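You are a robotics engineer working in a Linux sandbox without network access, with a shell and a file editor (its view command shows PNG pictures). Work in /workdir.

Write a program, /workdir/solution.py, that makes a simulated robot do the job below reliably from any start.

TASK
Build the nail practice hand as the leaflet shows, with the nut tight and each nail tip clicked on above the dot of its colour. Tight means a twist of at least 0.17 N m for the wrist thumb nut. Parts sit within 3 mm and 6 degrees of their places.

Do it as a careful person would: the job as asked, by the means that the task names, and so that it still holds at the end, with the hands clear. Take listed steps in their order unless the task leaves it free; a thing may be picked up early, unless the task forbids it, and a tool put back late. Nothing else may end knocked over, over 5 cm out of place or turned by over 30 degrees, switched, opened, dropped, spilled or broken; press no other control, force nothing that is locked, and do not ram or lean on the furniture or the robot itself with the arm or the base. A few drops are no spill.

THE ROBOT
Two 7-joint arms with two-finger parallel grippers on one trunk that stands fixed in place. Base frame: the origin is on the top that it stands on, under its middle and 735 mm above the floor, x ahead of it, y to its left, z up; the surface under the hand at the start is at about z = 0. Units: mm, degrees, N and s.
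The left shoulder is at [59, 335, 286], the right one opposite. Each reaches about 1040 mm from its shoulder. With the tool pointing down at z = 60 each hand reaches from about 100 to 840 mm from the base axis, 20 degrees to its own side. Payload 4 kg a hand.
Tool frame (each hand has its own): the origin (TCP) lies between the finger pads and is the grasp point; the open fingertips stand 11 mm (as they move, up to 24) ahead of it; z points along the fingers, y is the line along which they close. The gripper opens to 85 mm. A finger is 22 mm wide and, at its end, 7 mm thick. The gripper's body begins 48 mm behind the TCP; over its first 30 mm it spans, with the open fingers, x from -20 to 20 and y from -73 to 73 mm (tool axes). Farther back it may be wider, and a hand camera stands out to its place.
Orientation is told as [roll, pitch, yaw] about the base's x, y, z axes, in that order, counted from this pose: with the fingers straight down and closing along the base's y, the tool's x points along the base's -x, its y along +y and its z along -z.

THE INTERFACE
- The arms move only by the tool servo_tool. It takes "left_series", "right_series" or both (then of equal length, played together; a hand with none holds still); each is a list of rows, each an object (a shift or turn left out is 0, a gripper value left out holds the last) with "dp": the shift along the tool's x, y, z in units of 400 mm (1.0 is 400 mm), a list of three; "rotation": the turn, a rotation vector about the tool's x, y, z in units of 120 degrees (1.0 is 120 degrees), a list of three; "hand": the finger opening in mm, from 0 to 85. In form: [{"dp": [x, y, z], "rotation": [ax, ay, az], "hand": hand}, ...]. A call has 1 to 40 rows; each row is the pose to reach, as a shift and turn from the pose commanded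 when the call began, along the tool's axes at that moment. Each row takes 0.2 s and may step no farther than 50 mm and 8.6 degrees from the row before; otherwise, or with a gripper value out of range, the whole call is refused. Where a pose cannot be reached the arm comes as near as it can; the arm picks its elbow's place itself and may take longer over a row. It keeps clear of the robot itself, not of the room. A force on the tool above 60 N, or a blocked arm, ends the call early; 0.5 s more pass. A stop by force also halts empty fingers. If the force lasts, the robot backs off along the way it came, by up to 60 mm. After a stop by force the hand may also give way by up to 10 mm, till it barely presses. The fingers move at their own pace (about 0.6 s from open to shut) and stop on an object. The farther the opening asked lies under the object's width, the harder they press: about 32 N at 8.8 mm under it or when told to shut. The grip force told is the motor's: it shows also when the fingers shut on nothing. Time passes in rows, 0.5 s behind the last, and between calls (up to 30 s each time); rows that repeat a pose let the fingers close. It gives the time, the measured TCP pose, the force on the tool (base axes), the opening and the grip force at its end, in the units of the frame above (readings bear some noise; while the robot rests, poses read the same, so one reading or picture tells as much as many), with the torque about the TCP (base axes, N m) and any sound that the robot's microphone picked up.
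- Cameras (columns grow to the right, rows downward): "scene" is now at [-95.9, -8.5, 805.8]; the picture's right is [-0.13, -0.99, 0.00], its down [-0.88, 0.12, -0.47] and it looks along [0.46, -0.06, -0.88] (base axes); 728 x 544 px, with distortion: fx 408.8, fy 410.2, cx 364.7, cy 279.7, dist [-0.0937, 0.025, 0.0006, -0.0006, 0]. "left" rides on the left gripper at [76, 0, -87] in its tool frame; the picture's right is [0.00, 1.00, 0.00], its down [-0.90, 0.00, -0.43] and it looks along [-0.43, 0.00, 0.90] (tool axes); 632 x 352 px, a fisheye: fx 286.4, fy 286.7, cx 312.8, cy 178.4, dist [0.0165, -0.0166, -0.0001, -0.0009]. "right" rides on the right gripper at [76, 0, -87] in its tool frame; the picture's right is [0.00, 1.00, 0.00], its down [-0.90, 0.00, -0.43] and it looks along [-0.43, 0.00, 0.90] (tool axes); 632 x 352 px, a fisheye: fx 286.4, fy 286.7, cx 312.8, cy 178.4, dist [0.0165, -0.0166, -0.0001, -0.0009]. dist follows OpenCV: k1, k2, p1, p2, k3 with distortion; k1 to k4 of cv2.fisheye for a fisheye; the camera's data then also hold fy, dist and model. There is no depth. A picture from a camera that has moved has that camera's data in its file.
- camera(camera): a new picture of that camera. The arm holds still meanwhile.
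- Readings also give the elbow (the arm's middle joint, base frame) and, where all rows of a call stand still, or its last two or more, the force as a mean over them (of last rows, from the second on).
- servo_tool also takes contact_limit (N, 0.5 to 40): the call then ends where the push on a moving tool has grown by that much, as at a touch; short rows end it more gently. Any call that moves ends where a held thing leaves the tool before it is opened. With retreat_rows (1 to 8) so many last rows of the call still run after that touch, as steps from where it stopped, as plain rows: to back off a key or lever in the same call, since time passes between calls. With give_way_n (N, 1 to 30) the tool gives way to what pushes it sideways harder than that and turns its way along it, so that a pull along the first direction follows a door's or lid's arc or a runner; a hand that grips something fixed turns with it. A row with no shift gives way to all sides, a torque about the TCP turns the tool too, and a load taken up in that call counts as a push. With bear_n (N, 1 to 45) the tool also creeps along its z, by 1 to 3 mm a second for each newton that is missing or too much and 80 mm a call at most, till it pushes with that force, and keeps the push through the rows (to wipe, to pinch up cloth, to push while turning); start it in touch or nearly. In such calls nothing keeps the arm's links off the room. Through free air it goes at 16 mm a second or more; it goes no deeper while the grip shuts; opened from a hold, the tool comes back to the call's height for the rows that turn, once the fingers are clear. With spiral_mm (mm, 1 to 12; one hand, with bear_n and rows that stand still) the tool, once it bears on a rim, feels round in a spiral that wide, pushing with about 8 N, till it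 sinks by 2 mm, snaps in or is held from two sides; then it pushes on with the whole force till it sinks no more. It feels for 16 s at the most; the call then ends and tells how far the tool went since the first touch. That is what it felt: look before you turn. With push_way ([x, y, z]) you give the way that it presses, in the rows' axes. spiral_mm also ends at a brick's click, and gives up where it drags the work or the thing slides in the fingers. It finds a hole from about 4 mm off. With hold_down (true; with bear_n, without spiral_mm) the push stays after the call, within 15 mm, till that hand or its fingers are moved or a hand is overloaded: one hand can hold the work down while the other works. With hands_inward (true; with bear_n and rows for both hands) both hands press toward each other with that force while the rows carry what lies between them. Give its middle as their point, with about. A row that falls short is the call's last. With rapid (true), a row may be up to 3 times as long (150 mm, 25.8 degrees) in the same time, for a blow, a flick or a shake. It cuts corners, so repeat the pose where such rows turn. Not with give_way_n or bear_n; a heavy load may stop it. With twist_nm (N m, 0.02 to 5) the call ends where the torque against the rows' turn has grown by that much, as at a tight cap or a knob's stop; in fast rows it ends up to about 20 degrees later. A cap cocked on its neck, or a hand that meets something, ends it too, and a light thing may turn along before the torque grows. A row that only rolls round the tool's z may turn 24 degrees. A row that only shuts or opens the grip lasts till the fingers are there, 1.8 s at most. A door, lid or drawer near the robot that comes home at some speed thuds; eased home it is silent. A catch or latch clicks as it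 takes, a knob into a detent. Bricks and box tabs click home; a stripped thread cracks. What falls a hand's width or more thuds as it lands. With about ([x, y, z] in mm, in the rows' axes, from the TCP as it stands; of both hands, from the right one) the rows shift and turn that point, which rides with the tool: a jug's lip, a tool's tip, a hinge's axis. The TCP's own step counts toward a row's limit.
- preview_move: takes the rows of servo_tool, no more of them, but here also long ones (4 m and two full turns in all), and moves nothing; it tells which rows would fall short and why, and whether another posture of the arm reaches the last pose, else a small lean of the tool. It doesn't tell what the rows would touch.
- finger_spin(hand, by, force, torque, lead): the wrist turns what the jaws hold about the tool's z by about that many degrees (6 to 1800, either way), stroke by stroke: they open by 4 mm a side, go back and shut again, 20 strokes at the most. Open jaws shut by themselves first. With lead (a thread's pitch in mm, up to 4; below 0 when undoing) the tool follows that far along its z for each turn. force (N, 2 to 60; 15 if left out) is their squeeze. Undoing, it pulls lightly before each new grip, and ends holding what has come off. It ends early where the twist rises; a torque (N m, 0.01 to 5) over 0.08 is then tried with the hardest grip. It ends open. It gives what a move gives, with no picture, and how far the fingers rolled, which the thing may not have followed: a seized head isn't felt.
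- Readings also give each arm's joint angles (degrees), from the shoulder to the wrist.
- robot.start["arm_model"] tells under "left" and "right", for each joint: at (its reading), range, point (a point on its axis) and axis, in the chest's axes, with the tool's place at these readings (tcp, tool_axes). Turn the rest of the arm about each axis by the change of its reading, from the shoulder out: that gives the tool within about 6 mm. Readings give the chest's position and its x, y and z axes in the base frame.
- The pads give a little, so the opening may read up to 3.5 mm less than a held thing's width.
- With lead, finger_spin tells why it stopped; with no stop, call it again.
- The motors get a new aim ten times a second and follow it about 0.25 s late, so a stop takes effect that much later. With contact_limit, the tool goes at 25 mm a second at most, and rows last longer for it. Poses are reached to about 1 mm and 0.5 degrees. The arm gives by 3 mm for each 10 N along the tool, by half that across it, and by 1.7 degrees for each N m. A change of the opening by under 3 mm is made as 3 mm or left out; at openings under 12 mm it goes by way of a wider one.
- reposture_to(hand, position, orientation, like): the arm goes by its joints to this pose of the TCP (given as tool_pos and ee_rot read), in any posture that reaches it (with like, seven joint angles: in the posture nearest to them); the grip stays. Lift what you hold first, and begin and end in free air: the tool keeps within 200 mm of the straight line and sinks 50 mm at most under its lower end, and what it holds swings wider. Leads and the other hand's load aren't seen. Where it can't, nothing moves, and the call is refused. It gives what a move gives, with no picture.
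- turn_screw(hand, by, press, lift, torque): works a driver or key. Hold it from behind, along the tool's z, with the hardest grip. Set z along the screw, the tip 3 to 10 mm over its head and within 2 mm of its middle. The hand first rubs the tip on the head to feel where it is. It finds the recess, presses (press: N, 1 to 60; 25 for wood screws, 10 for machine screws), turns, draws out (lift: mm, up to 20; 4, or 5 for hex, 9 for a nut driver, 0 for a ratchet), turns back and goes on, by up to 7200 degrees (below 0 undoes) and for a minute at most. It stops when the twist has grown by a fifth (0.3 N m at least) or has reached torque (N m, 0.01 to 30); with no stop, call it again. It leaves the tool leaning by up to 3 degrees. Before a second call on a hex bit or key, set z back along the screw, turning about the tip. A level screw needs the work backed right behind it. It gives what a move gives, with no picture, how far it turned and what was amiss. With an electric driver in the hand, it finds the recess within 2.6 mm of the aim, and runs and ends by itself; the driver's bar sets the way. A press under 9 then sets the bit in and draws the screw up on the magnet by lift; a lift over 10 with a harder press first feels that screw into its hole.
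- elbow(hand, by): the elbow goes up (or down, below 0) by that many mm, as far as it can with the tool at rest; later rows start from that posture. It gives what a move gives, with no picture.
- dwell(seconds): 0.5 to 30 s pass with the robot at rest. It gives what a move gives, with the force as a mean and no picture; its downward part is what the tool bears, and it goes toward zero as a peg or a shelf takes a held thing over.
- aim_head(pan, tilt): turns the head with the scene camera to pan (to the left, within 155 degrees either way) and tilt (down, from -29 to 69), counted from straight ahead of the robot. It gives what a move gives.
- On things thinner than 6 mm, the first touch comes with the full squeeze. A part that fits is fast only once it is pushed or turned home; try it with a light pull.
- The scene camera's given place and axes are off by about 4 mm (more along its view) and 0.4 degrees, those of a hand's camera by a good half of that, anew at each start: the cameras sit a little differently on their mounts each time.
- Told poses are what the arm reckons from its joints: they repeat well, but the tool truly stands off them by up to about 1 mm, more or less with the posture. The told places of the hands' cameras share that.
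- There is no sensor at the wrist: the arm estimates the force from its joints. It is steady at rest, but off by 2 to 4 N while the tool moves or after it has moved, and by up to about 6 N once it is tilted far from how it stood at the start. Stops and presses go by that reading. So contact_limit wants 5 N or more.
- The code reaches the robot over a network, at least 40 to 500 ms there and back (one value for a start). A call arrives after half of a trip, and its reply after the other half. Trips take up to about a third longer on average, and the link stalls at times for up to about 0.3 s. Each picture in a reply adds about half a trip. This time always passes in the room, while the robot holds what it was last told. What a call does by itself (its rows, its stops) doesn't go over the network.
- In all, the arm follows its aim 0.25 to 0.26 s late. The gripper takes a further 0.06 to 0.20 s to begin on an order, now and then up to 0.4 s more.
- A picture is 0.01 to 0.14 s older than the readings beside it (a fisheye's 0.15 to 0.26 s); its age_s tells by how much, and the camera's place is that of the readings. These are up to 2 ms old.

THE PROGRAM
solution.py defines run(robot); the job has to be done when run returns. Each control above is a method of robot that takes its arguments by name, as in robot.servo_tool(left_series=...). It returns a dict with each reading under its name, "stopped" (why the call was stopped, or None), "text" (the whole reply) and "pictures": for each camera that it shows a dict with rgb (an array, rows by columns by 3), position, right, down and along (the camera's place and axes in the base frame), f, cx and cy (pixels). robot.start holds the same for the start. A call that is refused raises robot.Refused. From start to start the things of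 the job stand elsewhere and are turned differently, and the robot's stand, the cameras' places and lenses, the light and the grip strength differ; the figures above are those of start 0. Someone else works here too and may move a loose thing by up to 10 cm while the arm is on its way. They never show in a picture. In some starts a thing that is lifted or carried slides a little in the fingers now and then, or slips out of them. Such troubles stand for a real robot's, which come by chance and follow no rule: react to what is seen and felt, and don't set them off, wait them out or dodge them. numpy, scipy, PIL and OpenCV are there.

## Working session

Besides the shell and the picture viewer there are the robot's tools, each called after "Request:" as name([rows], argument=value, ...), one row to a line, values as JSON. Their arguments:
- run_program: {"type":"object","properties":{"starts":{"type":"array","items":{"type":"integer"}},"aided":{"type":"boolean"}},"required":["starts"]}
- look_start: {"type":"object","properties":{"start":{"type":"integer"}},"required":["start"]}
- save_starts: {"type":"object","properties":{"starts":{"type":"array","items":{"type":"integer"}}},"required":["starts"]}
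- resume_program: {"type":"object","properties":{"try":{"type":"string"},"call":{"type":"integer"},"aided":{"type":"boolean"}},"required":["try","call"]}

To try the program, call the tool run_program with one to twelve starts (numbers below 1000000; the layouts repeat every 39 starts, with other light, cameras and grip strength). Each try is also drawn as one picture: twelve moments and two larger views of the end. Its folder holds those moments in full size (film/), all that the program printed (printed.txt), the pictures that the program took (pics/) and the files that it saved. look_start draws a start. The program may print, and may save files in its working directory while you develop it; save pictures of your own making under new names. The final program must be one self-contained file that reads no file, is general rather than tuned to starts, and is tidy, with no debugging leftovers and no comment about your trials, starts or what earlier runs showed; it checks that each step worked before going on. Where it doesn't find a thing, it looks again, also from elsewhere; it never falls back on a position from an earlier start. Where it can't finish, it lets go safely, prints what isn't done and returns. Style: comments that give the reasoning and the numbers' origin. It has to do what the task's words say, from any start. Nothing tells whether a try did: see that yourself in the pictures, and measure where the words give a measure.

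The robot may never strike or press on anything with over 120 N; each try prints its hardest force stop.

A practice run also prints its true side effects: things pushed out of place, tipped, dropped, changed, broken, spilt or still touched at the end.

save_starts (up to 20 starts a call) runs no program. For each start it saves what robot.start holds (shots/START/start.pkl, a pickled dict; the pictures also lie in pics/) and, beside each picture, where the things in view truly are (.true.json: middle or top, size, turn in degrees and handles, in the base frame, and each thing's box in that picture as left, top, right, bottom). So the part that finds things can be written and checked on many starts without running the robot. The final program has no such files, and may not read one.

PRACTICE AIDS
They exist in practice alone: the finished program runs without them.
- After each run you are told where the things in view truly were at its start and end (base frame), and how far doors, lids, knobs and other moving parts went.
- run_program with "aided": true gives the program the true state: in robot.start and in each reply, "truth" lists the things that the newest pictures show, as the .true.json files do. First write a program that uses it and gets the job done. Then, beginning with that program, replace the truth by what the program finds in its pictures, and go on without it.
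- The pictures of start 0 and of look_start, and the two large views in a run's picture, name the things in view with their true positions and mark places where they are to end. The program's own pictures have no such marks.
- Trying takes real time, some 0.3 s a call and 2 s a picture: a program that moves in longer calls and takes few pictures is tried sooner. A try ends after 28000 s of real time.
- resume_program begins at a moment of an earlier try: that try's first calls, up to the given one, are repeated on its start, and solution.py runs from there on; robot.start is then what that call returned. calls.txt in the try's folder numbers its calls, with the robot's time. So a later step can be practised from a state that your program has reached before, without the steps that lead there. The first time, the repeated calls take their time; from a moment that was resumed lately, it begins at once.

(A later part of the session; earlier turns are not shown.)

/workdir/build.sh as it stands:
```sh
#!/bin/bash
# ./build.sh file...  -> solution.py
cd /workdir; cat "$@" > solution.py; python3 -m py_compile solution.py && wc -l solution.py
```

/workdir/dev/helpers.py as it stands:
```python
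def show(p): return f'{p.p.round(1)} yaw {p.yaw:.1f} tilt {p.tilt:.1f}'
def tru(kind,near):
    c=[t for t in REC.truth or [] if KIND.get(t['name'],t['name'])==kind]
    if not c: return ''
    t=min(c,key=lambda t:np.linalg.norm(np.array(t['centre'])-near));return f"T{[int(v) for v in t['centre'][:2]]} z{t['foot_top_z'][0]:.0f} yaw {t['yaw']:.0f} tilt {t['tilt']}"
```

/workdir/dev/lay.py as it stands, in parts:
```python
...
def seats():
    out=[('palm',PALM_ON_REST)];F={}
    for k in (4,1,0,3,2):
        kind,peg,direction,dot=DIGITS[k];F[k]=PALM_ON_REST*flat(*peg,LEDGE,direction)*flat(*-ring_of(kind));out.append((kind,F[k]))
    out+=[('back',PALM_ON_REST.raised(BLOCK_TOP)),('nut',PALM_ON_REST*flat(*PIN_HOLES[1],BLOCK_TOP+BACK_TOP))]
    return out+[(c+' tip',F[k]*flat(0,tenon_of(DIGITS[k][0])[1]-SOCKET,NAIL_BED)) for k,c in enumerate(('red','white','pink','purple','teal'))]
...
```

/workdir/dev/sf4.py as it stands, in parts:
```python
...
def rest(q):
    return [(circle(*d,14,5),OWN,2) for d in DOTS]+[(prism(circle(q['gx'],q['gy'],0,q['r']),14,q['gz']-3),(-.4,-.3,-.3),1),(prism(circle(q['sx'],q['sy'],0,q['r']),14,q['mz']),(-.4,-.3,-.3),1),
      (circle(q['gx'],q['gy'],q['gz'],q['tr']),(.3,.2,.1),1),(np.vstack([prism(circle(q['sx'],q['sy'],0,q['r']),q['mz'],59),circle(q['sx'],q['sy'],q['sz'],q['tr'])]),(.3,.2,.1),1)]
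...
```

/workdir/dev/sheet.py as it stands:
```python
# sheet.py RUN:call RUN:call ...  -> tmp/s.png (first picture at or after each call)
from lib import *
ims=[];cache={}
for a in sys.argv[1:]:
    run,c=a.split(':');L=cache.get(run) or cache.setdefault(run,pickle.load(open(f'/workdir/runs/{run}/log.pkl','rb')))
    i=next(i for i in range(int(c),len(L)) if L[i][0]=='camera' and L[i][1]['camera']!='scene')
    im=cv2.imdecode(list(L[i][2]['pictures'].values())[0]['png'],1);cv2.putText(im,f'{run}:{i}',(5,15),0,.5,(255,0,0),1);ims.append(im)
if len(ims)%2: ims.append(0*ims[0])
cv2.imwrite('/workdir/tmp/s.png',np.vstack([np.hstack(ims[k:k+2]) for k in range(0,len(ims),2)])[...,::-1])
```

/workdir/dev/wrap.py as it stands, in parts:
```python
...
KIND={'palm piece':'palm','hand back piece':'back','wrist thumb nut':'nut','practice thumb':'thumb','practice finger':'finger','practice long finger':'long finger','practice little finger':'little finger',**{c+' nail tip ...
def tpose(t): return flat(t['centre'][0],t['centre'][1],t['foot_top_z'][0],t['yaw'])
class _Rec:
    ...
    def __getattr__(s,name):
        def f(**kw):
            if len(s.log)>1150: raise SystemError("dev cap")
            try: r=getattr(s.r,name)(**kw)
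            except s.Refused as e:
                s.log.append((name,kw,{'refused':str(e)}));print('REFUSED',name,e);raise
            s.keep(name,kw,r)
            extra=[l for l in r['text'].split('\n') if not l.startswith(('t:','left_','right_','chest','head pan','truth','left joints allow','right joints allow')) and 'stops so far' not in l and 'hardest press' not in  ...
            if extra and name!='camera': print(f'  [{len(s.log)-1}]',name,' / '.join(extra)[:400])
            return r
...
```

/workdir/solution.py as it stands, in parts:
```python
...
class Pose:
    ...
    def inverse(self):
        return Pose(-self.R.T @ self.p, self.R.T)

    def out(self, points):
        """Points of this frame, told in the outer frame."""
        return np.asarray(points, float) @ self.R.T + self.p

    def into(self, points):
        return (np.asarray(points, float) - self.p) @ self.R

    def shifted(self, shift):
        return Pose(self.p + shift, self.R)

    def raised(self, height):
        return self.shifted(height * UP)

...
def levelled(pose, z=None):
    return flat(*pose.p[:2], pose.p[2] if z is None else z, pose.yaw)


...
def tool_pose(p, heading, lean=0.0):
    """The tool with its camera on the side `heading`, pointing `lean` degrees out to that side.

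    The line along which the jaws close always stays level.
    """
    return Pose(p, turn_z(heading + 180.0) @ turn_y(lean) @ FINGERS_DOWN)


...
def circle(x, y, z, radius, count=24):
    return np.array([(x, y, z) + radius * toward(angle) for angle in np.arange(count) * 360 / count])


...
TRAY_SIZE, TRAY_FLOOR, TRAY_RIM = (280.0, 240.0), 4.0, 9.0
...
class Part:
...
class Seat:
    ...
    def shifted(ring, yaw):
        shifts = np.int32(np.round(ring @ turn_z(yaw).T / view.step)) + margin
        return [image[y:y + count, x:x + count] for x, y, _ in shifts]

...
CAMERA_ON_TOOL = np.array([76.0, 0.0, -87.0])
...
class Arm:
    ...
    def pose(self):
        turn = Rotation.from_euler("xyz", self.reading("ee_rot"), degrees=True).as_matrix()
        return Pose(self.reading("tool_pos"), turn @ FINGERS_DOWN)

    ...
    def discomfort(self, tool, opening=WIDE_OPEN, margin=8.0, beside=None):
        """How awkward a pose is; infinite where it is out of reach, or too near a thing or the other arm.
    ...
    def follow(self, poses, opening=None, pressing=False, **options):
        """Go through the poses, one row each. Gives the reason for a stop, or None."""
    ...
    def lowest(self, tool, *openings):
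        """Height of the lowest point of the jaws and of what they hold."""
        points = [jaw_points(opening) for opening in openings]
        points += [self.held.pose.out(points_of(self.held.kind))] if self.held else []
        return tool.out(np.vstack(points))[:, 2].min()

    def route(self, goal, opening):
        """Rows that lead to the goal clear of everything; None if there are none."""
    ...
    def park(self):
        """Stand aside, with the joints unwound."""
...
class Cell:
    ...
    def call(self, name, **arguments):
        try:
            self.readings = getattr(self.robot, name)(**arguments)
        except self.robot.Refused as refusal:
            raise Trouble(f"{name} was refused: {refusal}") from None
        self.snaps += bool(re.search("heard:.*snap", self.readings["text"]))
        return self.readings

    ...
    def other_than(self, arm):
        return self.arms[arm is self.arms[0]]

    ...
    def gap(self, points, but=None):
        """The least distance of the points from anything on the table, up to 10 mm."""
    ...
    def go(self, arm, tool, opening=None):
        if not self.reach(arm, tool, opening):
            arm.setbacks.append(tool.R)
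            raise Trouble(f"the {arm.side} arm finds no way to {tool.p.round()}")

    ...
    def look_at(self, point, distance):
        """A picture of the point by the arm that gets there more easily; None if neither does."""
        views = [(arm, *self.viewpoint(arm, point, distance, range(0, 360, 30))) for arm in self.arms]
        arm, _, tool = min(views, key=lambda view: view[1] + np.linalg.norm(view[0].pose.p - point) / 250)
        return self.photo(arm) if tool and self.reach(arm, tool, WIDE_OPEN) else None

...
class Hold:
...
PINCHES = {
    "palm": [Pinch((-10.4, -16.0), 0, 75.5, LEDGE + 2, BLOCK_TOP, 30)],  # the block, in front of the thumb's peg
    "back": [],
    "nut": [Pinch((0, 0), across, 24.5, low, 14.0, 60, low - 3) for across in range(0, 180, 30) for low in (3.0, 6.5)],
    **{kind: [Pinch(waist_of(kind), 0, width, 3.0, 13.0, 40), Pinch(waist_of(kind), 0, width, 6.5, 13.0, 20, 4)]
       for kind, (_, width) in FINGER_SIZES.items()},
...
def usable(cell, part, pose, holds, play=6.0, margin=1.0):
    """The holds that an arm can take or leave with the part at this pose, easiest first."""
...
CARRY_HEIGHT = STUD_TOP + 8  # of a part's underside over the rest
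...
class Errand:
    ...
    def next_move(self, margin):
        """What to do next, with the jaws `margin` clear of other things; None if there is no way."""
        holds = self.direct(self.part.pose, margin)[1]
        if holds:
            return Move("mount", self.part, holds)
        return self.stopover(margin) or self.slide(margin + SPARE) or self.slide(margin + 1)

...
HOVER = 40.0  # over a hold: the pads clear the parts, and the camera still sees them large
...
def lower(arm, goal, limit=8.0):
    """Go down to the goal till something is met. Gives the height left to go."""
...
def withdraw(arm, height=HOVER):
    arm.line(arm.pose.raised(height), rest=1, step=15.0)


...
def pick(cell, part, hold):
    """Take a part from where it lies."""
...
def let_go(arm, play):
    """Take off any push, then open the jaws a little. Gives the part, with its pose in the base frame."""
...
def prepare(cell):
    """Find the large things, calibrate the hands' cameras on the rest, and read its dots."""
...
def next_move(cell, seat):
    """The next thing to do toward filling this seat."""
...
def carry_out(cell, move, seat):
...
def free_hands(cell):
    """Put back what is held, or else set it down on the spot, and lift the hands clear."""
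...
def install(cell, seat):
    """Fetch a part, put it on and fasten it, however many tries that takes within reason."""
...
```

```bash
cd /workdir; cat > dev/drops.py <<'E'


# ---- dev experiment: drop fingers on the way, and record how they land ----
def _truth_of(kind, near):
    c=[t for t in REC.truth or [] if KIND.get(t['name'])==kind]
    return min(c,key=lambda t:np.linalg.norm(np.array(t['centre'])[:2]-near[:2])) if c else None
def _turn(cell, arm):
    def cost_of(tool):
        landing = circle(*tool.p[:2], TRAY_FLOOR + 4, 45)
        if cell.gap(landing) < 1.5: return np.inf
        return arm.discomfort(tool, 35.0) + np.linalg.norm(tool.p - arm.pose.p) / 30
    tools = [tool_pose(tray.pose.out((x, y, 0)), heading, -55) for tray in cell.trays[:1]
             for x in (-60, 0, 60) for y in (-50, 0, 50) for heading in range(0, 360, 30)]
    tool = min((tool.raised(TRAY_FLOOR + 2 - arm.lowest(tool, arm.grip)) for tool in tools), key=cost_of)
    cell.go(arm, tool.raised(HOVER)); lower(arm, tool); let_go(arm, 14.0); withdraw(arm); return tool.p
def run(robot):
    cell = Cell(robot); prepare(cell); install(cell, cell.seats[0])
    rng=np.random.default_rng(int(abs(robot.start['left_tool_pos'][0])*10))
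    for n,seat in enumerate(cell.seats[1:6]):
        for attempt in range(5):
            try:
                move=next_move(cell,seat)
                if move.how!='mount': carry_out(cell,move,seat);continue
                hold=move.holds[0];arm=hold.arm;mode='slip'
                if n==0 and attempt==0:
                    H=usable(cell,move.part,move.part.pose,[Hold(a,PINCHES[seat.kind][0].tool(h,65),PINCHES[seat.kind][0].width,0.0) for h in (90,-90) for a in cell.arms])
                    if H: hold=H[0];arm=hold.arm;mode='turn'
                pick(cell,move.part,hold)
                if mode=='turn': place=_turn(cell,arm)
                else:
                    cell.other_than(arm).park()
                    hover=levelled(cell.rest*seat.pose,CARRY_HEIGHT)*arm.held.pose.inverse()
                    above=hover.shifted((hover.p-hover.out(CAMERA_ON_TOOL))*(1,1,0)*rng.uniform(0,1))
                    rows=arm.route(above,arm.opening);rows=rows+[rows[-1]]*3
                    k=int(rng.uniform(0.35,1)*(len(rows)-3));print('rows',len(rows),k)
                    while k>14: arm.follow(rows[:12]);rows=rows[12:];k-=12
                    rows=rows[:k+5];R=arm.rows(rows)
                    for r in R[k:]: r['hand']=45.0
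                    arm.held=None;cell.call('servo_tool',**{arm.side+'_series':R});arm.aim=arm.pose;place=rows[min(k+1,len(rows)-1)].p
                place=place*(1,1,0)
                withdraw(arm,60);cell.look_at(place,260);t=_truth_of(seat.kind,place)
                print('DROP',mode,seat.kind,len(REC.log),place.round(),t and (t['centre'],t['yaw'],t['tilt'],t['foot_top_z']),'rest',cell.rest.into(t['centre']).round() if t else None)
                if t is None: break
                if t['tilt']>2 or t['foot_top_z'][0]>16:
                    c=np.array(t['centre'],float)
                    for s in ((35,0,0),(-35,0,0),(0,40,0)): cell.look_at(c+s,190)
                    break
                cell.loose.append(Part(seat.kind,tpose(t)))
            except Trouble as e:
                print('TROUBLE',e)
                try: free_hands(cell)
                except Trouble: pass
        else:
            try: install(cell,seat)
            except Trouble as e: print('TROUBLE',e)
E
./build.sh src/[0-8]*.py dev/helpers.py dev/drops.py dev/wrap.py; sed -i 's/len(s.log)>1150/len(s.log)>900/' solution.py
```

```text
2560 solution.py
```

Request:
run_program(starts=[4,7,3,11], aided=true)

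```text
start 4: the program ran to its end; ended at 360 s after 180 calls; force stops 0; side effects: nh finger0 is still touched; picture: runs/027_start4/film.png
truly, at the start (base frame, mm): practice hand rest middle [219.0, 144.0, 31.0], turned -177.0 degrees; palm piece middle [312.0, 425.0, 16.0], turned -78.0 degrees; practice thumb middle [357.0, -192.0, 12.0], turned -95.0 degrees; practice finger middle [349.0, -30.0, 12.0], turned -111.0 degrees; practice long finger middle [318.0, -135.0, 12.0], turned -90.0 degrees; practice finger middle [311.0, -233.0, 12.0], turned -90.0 degrees; practice little finger middle [304.0, -86.0, 12.0], turned -90.0 degrees; hand back piece middle [286.0, 552.0, 10.0], turned -78.0 degrees; red nail tip middle [195.0, -71.0, 8.0], turned 171.0 degrees; white nail tip middle [217.0, -202.0, 8.0], turned 28.0 degrees; pink nail tip middle [215.0, -37.0, 8.0], turned -90.0 degrees; purple nail tip middle [205.0, -122.0, 8.0], turned 8.0 degrees; teal nail tip middle [140.0, -232.0, 4.0], turned -26.0 degrees; wrist thumb nut middle [196.0, 495.0, 11.0], turned -24.0 degrees; practice hand leaflet middle [551.0, 118.0, 133.0], turned -95.0 degrees; payment card middle [800.0, 90.0, 185.0], turned -180.0 degrees
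truly, at the end (base frame, mm): practice hand rest middle [219.0, 144.0, 31.0], turned -177.0 degrees; palm piece middle [233.0, 98.0, 26.0], turned -177.0 degrees; practice thumb middle [357.0, -192.0, 52.0], turned -95.0 degrees; practice finger middle [353.0, 62.0, 13.0], turned 95.0 degrees; practice long finger middle [318.0, -135.0, 12.0], turned -90.0 degrees; practice finger middle [311.0, -233.0, 12.0], turned -90.0 degrees; practice little finger middle [277.0, 118.0, 46.0], turned 161.0 degrees; hand back piece middle [286.0, 552.0, 10.0], turned -78.0 degrees; red nail tip middle [195.0, -71.0, 8.0], turned 171.0 degrees; white nail tip middle [217.0, -202.0, 8.0], turned 28.0 degrees; pink nail tip middle [215.0, -37.0, 8.0], turned -90.0 degrees; purple nail tip middle [205.0, -122.0, 8.0], turned 8.0 degrees; teal nail tip middle [140.0, -232.0, 4.0], turned -26.0 degrees; finger parts tray middle [285.0, -135.0, 5.0], turned -90.0 degrees; practice hand leaflet middle [551.0, 118.0, 133.0], turned -95.0 degrees; desk bell middle [810.0, -530.0, 216.0], turned -180.0 degrees
truly, parts that move: card reader cancel key slides from 0 (shut) to 2 (open) mm: -0 at the start, -0 to -0 on the way, -0 at the end; card reader enter key slides from 0 (shut) to 2 (open) mm: -0 at the start, -0 to -0 on the way, -0 at the end
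] z0 yaw -177 tilt 0
  in hand [-0.6  0.2 -0. ] [-0.1  0.2 -0.1] 0.68 0.94 0.46 [234.8  96.8  70.1] yaw -177.4 tilt 0.3 T[234, 97] z70 yaw -177 tilt 0
  in hand [-0.7  0.2  0. ] [-0.1  0.3 -0.1] 0.68 0.94 0.45 [234.8  96.7  70.2] yaw -177.4 tilt 0.3 T[234, 97] z70 yaw -177 tilt 0
  [102] servo_tool stopped in row 6 (left hand): the force on the tool changed by as much as was asked; the commanded pose now lies on the row's line, as far along as the tool got
  down 0.6 [ 0.  -0.1  0.6  0.2  0.   0.3] [-0.9 -0.1  0.3] [-0.3 -0.3 -0.1]
  rest [219.1 144.8  -0.9] yaw -177.3 tilt 0.0 0.95 0.69 T[219, 144] z0 yaw -177 tilt 0
  sits palm [ 0.  -0.3  1.  -0.   0.   0.6] 0.78 0.92 T[233, 98] z14 yaw -177 tilt 0 wanted [233.   98.9  13.1] yaw -177.3 tilt 0.0 False
  stock [('little finger', [305.0, -87.0], 0.97), ('long finger', [319.0, -136.0], 0.93), ('thumb', [359.0, -194.0], 0.93), ('finger', [312.0, -235.0], 0.92)] dropped []
  located little finger [305.4 -86.7   4.9] yaw -90.2 tilt 0.0 0.96 1.00 0.27 T[304, -86] z4 yaw -90 tilt 0
  at grip [-0.1  0.1  0.4 -0.1 -0.1 -0.1] [ 0.7 -0.9 -1.3]
  gripped 15.2 41.4 [-0.3 -0.2  0.   0.  -0.  -0.1] 0.96
rows 26 20
DROP slip little finger 127 [271. 141.   0.] ([277.0, 118.0, 46.0], 162.0, 0, [38.0, 54.0]) rest [-57.  29.  46.]
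  stock [('finger', [350.0, -30.0], 0.98), ('purple tip', [205.0, -123.0], 0.94), ('finger', [311.0, -236.0], 0.91), ('long finger', [319.0, -137.0], 0.91), ('white tip', [218.0, -203.0], 0.89)] dropped []
  located finger [349.5 -30.1   4.7] yaw -111.3 tilt 0.0 0.97 1.00 0.27 T[349, -30] z4 yaw -111 tilt 0
  at grip [-0.2 -0.   0.2 -0.4 -0.1  0.1] [ 0.2 -1.5 -0.1]
  gripped 17.5 41.4 [-0.8 -0.7  0.   0.   0.  -0.1] 0.92
rows 20 7
DROP slip finger 152 [278. 124.   0.] ([353.0, 62.0, 13.0], 95.0, 168, [-4.0, 30.0]) rest [-130.   89.   13.]
  stock [('finger', [311.0, -233.0], 0.95), ('long finger', [318.0, -134.0], 0.93)] dropped []
  located thumb [ 357.3 -191.4    5.4] yaw -94.4 tilt 0.0 0.90 0.83 0.41 T[357, -192] z4 yaw -95 tilt 0
  at grip [-0.1  0.1 -0.5  0.2 -0.2 -0.2] [ 3.1  0.3 -1.5]
  gripped 21.4 42.3 [-0.1 -0.4  0.  -0.  -0.  -0.5] 0.91
Traceback (most recent call last):
  File "solution.py", line 2557, in run
    try: _run(rec)
         ~~~~^^^^^
  File "solution.py", line 2506, in run
    rows=arm.route(above,arm.opening);rows=rows+[rows[-1]]*3
                                                 ~~~~^^^^
TypeError: 'NoneType' object is not subscriptable

calls 181 real 355 cpu 44 t 359.4

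start 7: the program ran to its end; ended at 426 s after 250 calls; force stops 0; side effects: none; picture: runs/027_start7/film.png
truly, at the start (base frame, mm): practice hand rest middle [303.0, 214.0, 31.0], turned -91.0 degrees; palm piece middle [365.0, 436.0, 16.0], turned -100.0 degrees; practice thumb middle [402.0, -134.0, 12.0], turned -90.0 degrees; practice finger middle [411.0, 13.0, 12.0], turned -90.0 degrees; practice long finger middle [473.0, -95.0, 12.0], turned -4.0 degrees; practice finger middle [411.0, -183.0, 12.0], turned -90.0 degrees; practice little finger middle [426.0, -64.0, 12.0], turned 174.0 degrees; hand back piece middle [388.0, 564.0, 10.0], turned -100.0 degrees; red nail tip middle [303.0, -258.0, 4.0], turned 177.0 degrees; white nail tip middle [208.0, 37.0, 4.0], turned -106.0 degrees; pink nail tip middle [315.0, 13.0, 8.0], turned -90.0 degrees; purple nail tip middle [321.0, -149.0, 8.0], turned -54.0 degrees; teal nail tip middle [255.0, -222.0, 4.0], turned -100.0 degrees; wrist thumb nut middle [273.0, 559.0, 11.0], turned -126.0 degrees; finger parts tray middle [385.0, -85.0, 5.0], turned -90.0 degrees; practice hand leaflet middle [645.0, 123.0, 133.0], turned -91.0 degrees
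truly, at the end (base frame, mm): practice hand rest middle [303.0, 214.0, 31.0], turned -91.0 degrees; palm piece middle [350.0, 225.0, 26.0], turned -91.0 degrees; practice thumb middle [361.0, 72.0, 14.0], turned -29.0 degrees; practice finger middle [377.0, 107.0, 21.0], turned -110.0 degrees; practice long finger middle [288.0, 159.0, 24.0], turned 111.0 degrees; practice finger middle [341.0, 21.0, 13.0], turned 1.0 degrees; practice little finger middle [390.0, 459.0, 12.0], turned 1.0 degrees; hand back piece middle [388.0, 564.0, 10.0], turned -100.0 degrees; red nail tip middle [303.0, -258.0, 4.0], turned 177.0 degrees; white nail tip middle [208.0, 37.0, 4.0], turned -106.0 degrees; pink nail tip middle [312.0, 6.0, 8.0], turned -98.0 degrees; purple nail tip middle [321.0, -149.0, 8.0], turned -54.0 degrees; teal nail tip middle [255.0, -222.0, 4.0], turned -100.0 degrees; wrist thumb nut middle [273.0, 559.0, 11.0], turned -126.0 degrees; finger parts tray middle [385.0, -85.0, 5.0], turned -90.0 degrees; palm parts tray middle [345.0, 507.0, 5.0], turned -100.0 degrees
truly, parts that move: card reader enter key slides from 0 (shut) to 2 (open) mm: -0 at the start, -0 to -0 on the way, -0 at the end
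06.7 -70.1  10.2 160. ]
elbow left [-19.3  74.6 -50.8 110.8 -59.4  19.  153.6]
  -> [  1.2  60.3 -17.5 111.5 -86.5  49.8 169.3]
  stock [('red tip', [303.0, -263.0], 0.95)] dropped []
  located little finger [426.7 -64.9   6. ] yaw 173.9 tilt 0.0 0.92 0.54 0.32 T[426, -64] z4 yaw 174 tilt 0
  at grip [ 0.5  0.1 -0.7 -0.2  0.1  0.1] [-3.1  0.8 -1.2]
  gripped 15.1 29.0 [ 0.2 -0.2  0.  -0.   0.   0.1] 0.89
elbow left [ 15.3  72.   56.   76.2 -22.6 103.2  43.8]
  -> [ 0.1 62.1 21.4 75.3 -2.7 97.9 20.9]
DROP turn little finger 124 [384. 439.   0.] ([390.0, 459.0, 12.0], 1.0, 90, [1.0, 22.0]) rest [-247.   83.   12.]
  stock [('thumb', [401.0, -135.0], 0.96), ('finger', [410.0, -184.0], 0.95), ('pink tip', [312.0, 13.0], 0.93), ('finger', [409.0, 14.0], 0.92)] dropped []
  located finger [ 409.8 -183.9    5.4] yaw -89.8 tilt 0.0 0.93 1.00 0.37 T[411, -183] z4 yaw -90 tilt 0
  at grip [-0.1  0.2 -0.   0.2 -0.1 -0.2] [1.7 2.1 1.1]
  gripped 17.6 29.1 [ 0.2 -0.3  0.  -0.   0.  -0. ] 0.97
rows 20 9
DROP slip finger 152 [313.  61.   0.] ([340.0, 22.0, 13.0], 2.0, 90, [3.0, 23.0]) rest [191.  40.  13.]
  stock [('thumb', [401.0, -134.0], 0.95), ('purple tip', [320.0, -148.0], 0.93), ('finger', [410.0, 14.0], 0.92)] dropped []
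  located thumb [ 401.4 -133.8    4.8] yaw -90.0 tilt 0.0 0.94 1.00 0.33 T[402, -134] z4 yaw -90 tilt 0
  at grip [ 0.1 -0.1  0.  -0.1  0.  -0.1] [-3.1  1.5  0.5]
  gripped 21.6 28.5 [-0.2 -0.3  0.  -0.   0.  -0.1] 0.93
rows 15 6
DROP slip thumb 183 [348.  58.   0.] ([362.0, 72.0, 14.0], -28.0, 11, [-1.0, 29.0]) rest [141.  62.  14.]
  stock [('purple tip', [321.0, -151.0], 0.95), ('finger', [410.0, 11.0], 0.93), ('pink tip', [311.0, 4.0], 0.85)] dropped []
  located finger [410.3  11.1   4.9] yaw -87.8 tilt 0.0 0.92 1.00 0.35 T[411, 12] z4 yaw -88 tilt 0
  at grip [ 0.3  0.3 -0.3  0.3 -0.3 -0.2] [0.8 2.4 0.2]
  gripped 17.6 29.1 [-0.5 -0.1  0.  -0.   0.   0.2] 0.92
rows 15 4
DROP slip finger 214 [355. 134.   0.] ([377.0, 107.0, 21.0], -111.0, 9, [9.0, 33.0]) rest [105.  76.  21.]
  stock [('long finger', [473.0, -96.0], 0.95), ('purple tip', [320.0, -150.0], 0.88)] dropped []
  located long finger [473.2 -96.    5.1] yaw -3.5 tilt 0.0 0.93 1.00 0.35 T[473, -95] z4 yaw -4 tilt 0
  at grip [-0.5 -0.4 -0.2  0.   0.   0.1] [1.8 2.6 0.6]
  gripped 17.6 28.7 [ 0.1 -0.2  0.  -0.   0.   0.2] 0.95
rows 27 19
DROP slip long finger 242 [255. 193.   0.] ([288.0, 159.0, 24.0], 111.0, 169, [9.0, 39.0]) rest [ 55. -14.  24.]
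calls 251 real 439 cpu 58 t 425.8

start 3: the program ran to its end; ended at 708 s after 407 calls; force stops 0; side effects: none; picture: runs/027_start3/film.png
truly, at the start (base frame, mm): practice hand rest middle [554.0, 59.0, 31.0], turned 4.0 degrees; palm piece middle [775.0, -86.0, 16.0], turned -178.0 degrees; practice thumb middle [216.0, -52.0, 12.0], turned 180.0 degrees; practice finger middle [371.0, -39.0, 12.0], turned 150.0 degrees; practice long finger middle [265.0, -68.0, 12.0], turned 180.0 degrees; practice finger middle [167.0, -61.0, 12.0], turned -180.0 degrees; practice little finger middle [314.0, -54.0, 12.0], turned 180.0 degrees; hand back piece middle [905.0, -82.0, 10.0], turned -178.0 degrees; red nail tip middle [292.0, 55.0, 8.0], turned 175.0 degrees; white nail tip middle [186.0, 54.0, 8.0], turned -131.0 degrees; pink nail tip middle [363.0, 35.0, 8.0], turned -180.0 degrees; purple nail tip middle [239.0, 34.0, 8.0], turned 102.0 degrees; teal nail tip middle [91.0, 37.0, 4.0], turned 22.0 degrees; wrist thumb nut middle [731.0, 165.0, 7.0], turned -97.0 degrees; practice hand leaflet middle [500.0, -307.0, 133.0], turned -177.0 degrees; finger parts tray middle [265.0, -35.0, 5.0], turned 180.0 degrees
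truly, at the end (base frame, mm): practice hand rest middle [554.0, 59.0, 31.0], turned 4.0 degrees; palm piece middle [540.0, 105.0, 26.0], turned 4.0 degrees; practice thumb middle [411.0, 105.0, 9.0], turned -13.0 degrees; practice finger middle [519.0, 8.0, 33.0], turned 22.0 degrees; practice long finger middle [556.0, 2.0, 34.0], turned 14.0 degrees; practice finger middle [499.0, 32.0, 42.0], turned 2.0 degrees; practice little finger middle [776.0, -51.0, 12.0], turned 61.0 degrees; hand back piece middle [905.0, -82.0, 10.0], turned -178.0 degrees; red nail tip middle [292.0, 55.0, 8.0], turned 175.0 degrees; white nail tip middle [186.0, 54.0, 8.0], turned -130.0 degrees; pink nail tip middle [363.0, 35.0, 8.0], turned -180.0 degrees; purple nail tip middle [239.0, 34.0, 8.0], turned 102.0 degrees; teal nail tip middle [91.0, 37.0, 4.0], turned 22.0 degrees; wrist thumb nut middle [731.0, 165.0, 7.0], turned -97.0 degrees; day cream jar middle [370.0, -590.0, 217.0], turned -180.0 degrees; payment card middle [490.0, -550.0, 185.0], turned 90.0 degrees
truly, parts that move: card reader enter key slides from 0 (shut) to 2 (open) mm: -0 at the start, -0 to -0 on the way, -0 at the end; card reader five key slides from 0 (shut) to 2 (open) mm: -0 at the start, -0 to -0 on the way, -0 at the end; card reader cancel key slides from 0 (shut) to 2 (open) mm: -0 at the start, -0 to -0 on the way, -0 at the end
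 -0.  -0.3] [0.3 0.4 0. ]
  gripped 21.8 43.7 [ 0.5  0.1  0.  -0.   0.   0.1] 0.85
rows 31 13
DROP slip thumb 268 [370. -18.   0.] ([343.0, -33.0, 12.0], 122.0, 0, [4.0, 20.0]) rest [-218.  -76.   12.]
  stock [('red tip', [292.0, 55.0], 0.96), ('pink tip', [363.0, 35.0], 0.91)] dropped []
  located thumb [343.2 -32.4   5. ] yaw 122.2 tilt 0.0 0.91 0.84 0.36 T[343, -33] z4 yaw 122 tilt 0
  at grip [ 0.1  0.3 -0.2  0.1  0.1  0. ] [ 1.7 -0.2  0.7]
  gripped 21.8 43.9 [ 0.2  0.2  0.   0.  -0.   0.2] 0.91
rows 17 6
DROP slip thumb 291 [505.  44.   0.] ([418.0, 83.0, 8.0], -166.0, 0, [0.0, 16.0]) rest [-134.   34.    8.]
-- slide thumb [('left', [-166.0, 0.0])] [406. 125.   0.] yaw -166.0 tilt 0.0 291
  stock [('thumb', [418.0, 83.0], 0.95)] dropped []
  located thumb [417.6  83.3   1.7] yaw -166.0 tilt 0.0 0.92 1.00 0.38 T[418, 83] z0 yaw -166 tilt 0
  pressed [ 1.  -0.2 -2.7  0.   0.  -0. ] [ 0.1 -0.5  4. ]
  slid [-11.6  41.7   0.    0.    0.   -0. ] [-0.3 -0.1  0.1]
  stock [('thumb', [411.0, 106.0], 0.96), ('pink tip', [363.0, 35.0], 0.92)] dropped []
  now [406.  125.    1.7] yaw -166.0 tilt 0.0 T[411, 107] z0 yaw -166 tilt 0
  stock [('red tip', [292.0, 55.0], 0.97), ('purple tip', [239.0, 34.0], 0.96), ('pink tip', [363.0, 35.0], 0.9)] dropped []
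  located thumb [411.1 106.6   0.8] yaw -165.6 tilt 0.0 0.86 0.81 0.46 T[411, 107] z0 yaw -166 tilt 0
  at grip [ 0.   0.1  0.3 -0.1 -0.  -0. ] [-0.8 -0.3 -1. ]
  gripped 21.8 43.6 [ 0.1 -0.3  0.  -0.  -0.  -0.7] 0.90
rows 26 10
DROP slip thumb 329 [462.  93.   0.] ([411.0, 105.0, 9.0], -13.0, 169, [-5.0, 22.0]) rest [-140.   56.    9.]
  stock [('finger', [167.0, -61.0], 0.97), ('long finger', [266.0, -68.0], 0.9)] dropped []
  located finger [167.2 -60.9   4.5] yaw -179.8 tilt 0.0 0.94 1.00 0.31 T[167, -61] z4 yaw -180 tilt 0
  at grip [-0.   0.4  0.2  0.2  0.2  0. ] [1.7 0.4 1.4]
  gripped 17.7 43.6 [ 0.8 -0.3  0.  -0.   0.   0.1] 0.93
rows 30 24
DROP slip finger 362 [525.  25.   0.] ([519.0, 8.0, 33.0], 22.0, 20, [13.0, 54.0]) rest [-39. -48.  33.]
  stock [('teal tip', [90.0, 37.0], 0.94), ('long finger', [265.0, -68.0], 0.91)] dropped []
  located long finger [265.  -68.1   5.2] yaw 179.8 tilt 0.0 0.93 1.00 0.34 T[265, -68] z4 yaw -180 tilt 0
  at grip [ 0.6  0.5 -0.2  0.2 -0.  -0.2] [0.5 0.2 0.3]
  gripped 17.7 44.0 [ 0.5 -0.3  0.   0.   0.   0. ] 0.96
rows 30 25
DROP slip long finger 399 [558.   2.   0.] ([556.0, 2.0, 34.0], 14.0, 0, [26.0, 42.0]) rest [ -3. -57.  34.]
calls 408 real 710 cpu 74 t 707.5

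start 11: the program ran to its end; ended at 698 s after 379 calls; force stops 0; side effects: none; picture: runs/027_start11/film.png
truly, at the start (base frame, mm): practice hand rest middle [314.0, 227.0, 31.0], turned -92.0 degrees; palm piece middle [379.0, 445.0, 16.0], turned -80.0 degrees; practice thumb middle [497.0, -113.0, 12.0], turned 3.0 degrees; practice finger middle [472.0, 188.0, 8.0], turned 1.0 degrees; practice long finger middle [400.0, -79.0, 12.0], turned 85.0 degrees; practice finger middle [398.0, -170.0, 12.0], turned 86.0 degrees; practice little finger middle [412.0, -43.0, 12.0], turned -90.0 degrees; hand back piece middle [357.0, 573.0, 10.0], turned -80.0 degrees; red nail tip middle [323.0, -43.0, 8.0], turned -90.0 degrees; white nail tip middle [316.0, -172.0, 8.0], turned 99.0 degrees; pink nail tip middle [230.0, 29.0, 4.0], turned -71.0 degrees; purple nail tip middle [286.0, -50.0, 8.0], turned -29.0 degrees; teal nail tip middle [323.0, -141.0, 8.0], turned -90.0 degrees; wrist thumb nut middle [272.0, 373.0, 11.0], turned 162.0 degrees; finger parts tray middle [393.0, -92.0, 5.0], turned -90.0 degrees; practice hand leaflet middle [654.0, 145.0, 133.0], turned -89.0 degrees
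truly, at the end (base frame, mm): practice hand rest middle [314.0, 227.0, 31.0], turned -92.0 degrees; palm piece middle [361.0, 236.0, 26.0], turned -92.0 degrees; practice thumb middle [335.0, 167.0, 36.0], turned -63.0 degrees; practice finger middle [403.0, 225.0, 46.0], turned -39.0 degrees; practice long finger middle [348.0, 92.0, 20.0], turned -6.0 degrees; practice finger middle [227.0, 183.0, 30.0], turned -75.0 degrees; practice little finger middle [305.0, 271.0, 35.0], turned -112.0 degrees; hand back piece middle [357.0, 573.0, 10.0], turned -80.0 degrees; red nail tip middle [323.0, -43.0, 8.0], turned -90.0 degrees; white nail tip middle [316.0, -172.0, 8.0], turned 99.0 degrees; pink nail tip middle [230.0, 29.0, 4.0], turned -71.0 degrees; purple nail tip middle [286.0, -50.0, 8.0], turned -29.0 degrees; teal nail tip middle [323.0, -141.0, 8.0], turned -90.0 degrees; wrist thumb nut middle [272.0, 373.0, 11.0], turned 162.0 degrees; finger parts tray middle [393.0, -92.0, 5.0], turned -90.0 degrees; practice hand leaflet middle [654.0, 145.0, 133.0], turned -89.0 degrees
truly, parts that move: card reader cancel key slides from 0 (shut) to 2 (open) mm: -0 at the start, -0 to -0 on the way, -0 at the end; card reader enter key slides from 0 (shut) to 2 (open) mm: -0 at the start, -0 to -0 on the way, -0 at the end
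.0], 0.98), ('long finger', [400.0, -79.0], 0.98), ('red tip', [322.0, -43.0], 0.97), ('teal tip', [322.0, -141.0], 0.94), ('purple tip', [284.0, -49.0], 0.93), ('white tip', [315.0, -171.0], 0.9)] dropped []
  now [ 472.4 -114.6    4.9] yaw 3.3 tilt 0.0 T[474, -113] z4 yaw 3 tilt 0
  stock [('red tip', [322.0, -43.0], 0.97), ('long finger', [400.0, -80.0], 0.97), ('thumb', [473.0, -114.0], 0.95), ('purple tip', [285.0, -50.0], 0.92), ('teal tip', [323.0, -141.0], 0.92), ('white tip', [315.0, -172.0], 0.87)] dropped []
  located thumb [ 473.5 -113.8    4.9] yaw 3.1 tilt 0.0 0.93 1.00 0.34 T[474, -113] z4 yaw 3 tilt 0
  at grip [ 0.2 -0.1  0.1 -0.1 -0.   0.2] [-0.5 -2.2  0.5]
  gripped 21.8 24.7 [ 0.1 -0.1 -0.   0.   0.  -0.1] 0.94
rows 21 11
DROP slip thumb 275 [382.  95.   0.] ([399.0, 81.0, 8.0], -32.0, 0, [0.0, 16.0]) rest [142.  92.   8.]
  stock [('red tip', [322.0, -44.0], 0.97), ('thumb', [398.0, 80.0], 0.96), ('purple tip', [285.0, -50.0], 0.93)] dropped []
  located thumb [397.9  80.1   1.3] yaw -32.4 tilt 0.0 0.93 1.00 0.34 T[399, 81] z0 yaw -32 tilt 0
  at grip [ 0.2  0.1  0.1 -0.1  0.1 -0. ] [-0.7 -0.2 -1. ]
  gripped 21.8 24.5 [ 0.4  0.1 -0.  -0.   0.  -0.1] 0.95
rows 9 3
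DROP slip thumb 296 [335. 165.   0.] ([373.0, 137.0, 22.0], -4.0, 0, [14.0, 30.0]) rest [87. 63. 22.]
  stock [('thumb', [373.0, 136.0], 0.96)] dropped []
  located thumb [373.2 135.8  14.6] yaw -3.8 tilt 0.0 0.96 1.00 0.29 T[373, 137] z14 yaw -4 tilt 0
  at grip [ 0.2  0.1  0.4  0.1 -0.2 -0.1] [-0.2 -2.  -0.3]
  gripped 21.8 24.8 [-0.  -0.2  0.   0.  -0.  -0. ] 0.93
rows 12 7
DROP slip thumb 317 [330. 159.   0.] ([335.0, 167.0, 36.0], -63.0, 25, [22.0, 51.0]) rest [59. 24. 36.]
  stock [('finger', [471.0, 188.0], 0.96)] dropped []
  located finger [471.3 187.4   0.9] yaw 0.8 tilt 0.0 0.93 1.00 0.35 T[472, 188] z0 yaw 1 tilt 0
  at grip [-0.1  0.2  0.4  0.   0.   0.1] [2.1 0.  2.1]
  gripped 17.7 25.1 [-0.  -0.2  0.  -0.  -0.  -0. ] 0.96
rows 24 7
DROP slip finger 344 [387. 227.   0.] ([403.0, 225.0, 46.0], -39.0, 0, [38.0, 54.0]) rest [-2. 90. 46.]
  stock [('long finger', [400.0, -80.0], 0.91)] dropped []
  located long finger [400.5 -79.6   5. ] yaw 85.4 tilt 0.0 0.92 1.00 0.36 T[400, -80] z4 yaw 85 tilt 0
  at grip [ 0.   0.1 -0.2  0.2 -0.1  0.1] [ 0.7 -3.4  0.7]
  gripped 17.7 25.2 [-0.1 -0.1  0.  -0.  -0.   0. ] 0.94
rows 37 17
DROP slip long finger 371 [341. 100.   0.] ([348.0, 92.0, 20.0], -6.0, 3, [9.0, 31.0]) rest [133.  40.  20.]
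calls 380 real 715 cpu 108 t 697.8
```

```bash
cd /workdir; grep -h -E "^DROP|TROUBLE" runs/027_*/printed.txt | sed -E 's/\[[-0-9. ]+\] \(/(/' | cut -c1-130; cd dev; python3 sheet.py 027_start7:125 027_start7:153 027_start4:153 027_start3:330 027_start3:363 027_start11:345 027_start7:243 027_start11:318
```

```text
DROP slip little finger 150 ([355.0, 171.0, 22.0], -105.0, 0, [14.0, 30.0]) rest [54. 44. 22.]
DROP slip little finger 196 ([305.0, 271.0, 35.0], -112.0, 21, [13.0, 56.0]) rest [-44. -10.  35.]
DROP slip finger 224 ([227.0, 183.0, 30.0], -75.0, 13, [12.0, 48.0]) rest [ 47. -84.  30.]
DROP slip thumb 275 ([399.0, 81.0, 8.0], -32.0, 0, [0.0, 16.0]) rest [142.  92.   8.]
DROP slip thumb 296 ([373.0, 137.0, 22.0], -4.0, 0, [14.0, 30.0]) rest [87. 63. 22.]
DROP slip thumb 317 ([335.0, 167.0, 36.0], -63.0, 25, [22.0, 51.0]) rest [59. 24. 36.]
DROP slip finger 344 ([403.0, 225.0, 46.0], -39.0, 0, [38.0, 54.0]) rest [-2. 90. 46.]
DROP slip long finger 371 ([348.0, 92.0, 20.0], -6.0, 3, [9.0, 31.0]) rest [133.  40.  20.]
DROP turn little finger 177 ([776.0, -51.0, 12.0], 61.0, 175, [1.0, 23.0]) rest [ 213. -126.   12.]
DROP slip finger 213 ([477.0, -25.0, 22.0], 49.0, 0, [14.0, 30.0]) rest [-84. -78.  22.]
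DROP slip finger 235 ([519.0, 8.0, 33.0], 22.0, 19, [13.0, 54.0]) rest [-39. -48.  33.]
DROP slip thumb 268 ([343.0, -33.0, 12.0], 122.0, 0, [4.0, 20.0]) rest [-218.  -76.   12.]
DROP slip thumb 291 ([418.0, 83.0, 8.0], -166.0, 0, [0.0, 16.0]) rest [-134.   34.    8.]
DROP slip thumb 329 ([411.0, 105.0, 9.0], -13.0, 169, [-5.0, 22.0]) rest [-140.   56.    9.]
DROP slip finger 362 ([519.0, 8.0, 33.0], 22.0, 20, [13.0, 54.0]) rest [-39. -48.  33.]
DROP slip long finger 399 ([556.0, 2.0, 34.0], 14.0, 0, [26.0, 42.0]) rest [ -3. -57.  34.]
DROP slip little finger 127 ([277.0, 118.0, 46.0], 162.0, 0, [38.0, 54.0]) rest [-57.  29.  46.]
DROP slip finger 152 ([353.0, 62.0, 13.0], 95.0, 168, [-4.0, 30.0]) rest [-130.   89.   13.]
DROP turn little finger 124 ([390.0, 459.0, 12.0], 1.0, 90, [1.0, 22.0]) rest [-247.   83.   12.]
DROP slip finger 152 ([340.0, 22.0, 13.0], 2.0, 90, [3.0, 23.0]) rest [191.  40.  13.]
DROP slip thumb 183 ([362.0, 72.0, 14.0], -28.0, 11, [-1.0, 29.0]) rest [141.  62.  14.]
DROP slip finger 214 ([377.0, 107.0, 21.0], -111.0, 9, [9.0, 33.0]) rest [105.  76.  21.]
DROP slip long finger 242 ([288.0, 159.0, 24.0], 111.0, 169, [9.0, 39.0]) rest [ 55. -14.  24.]
```

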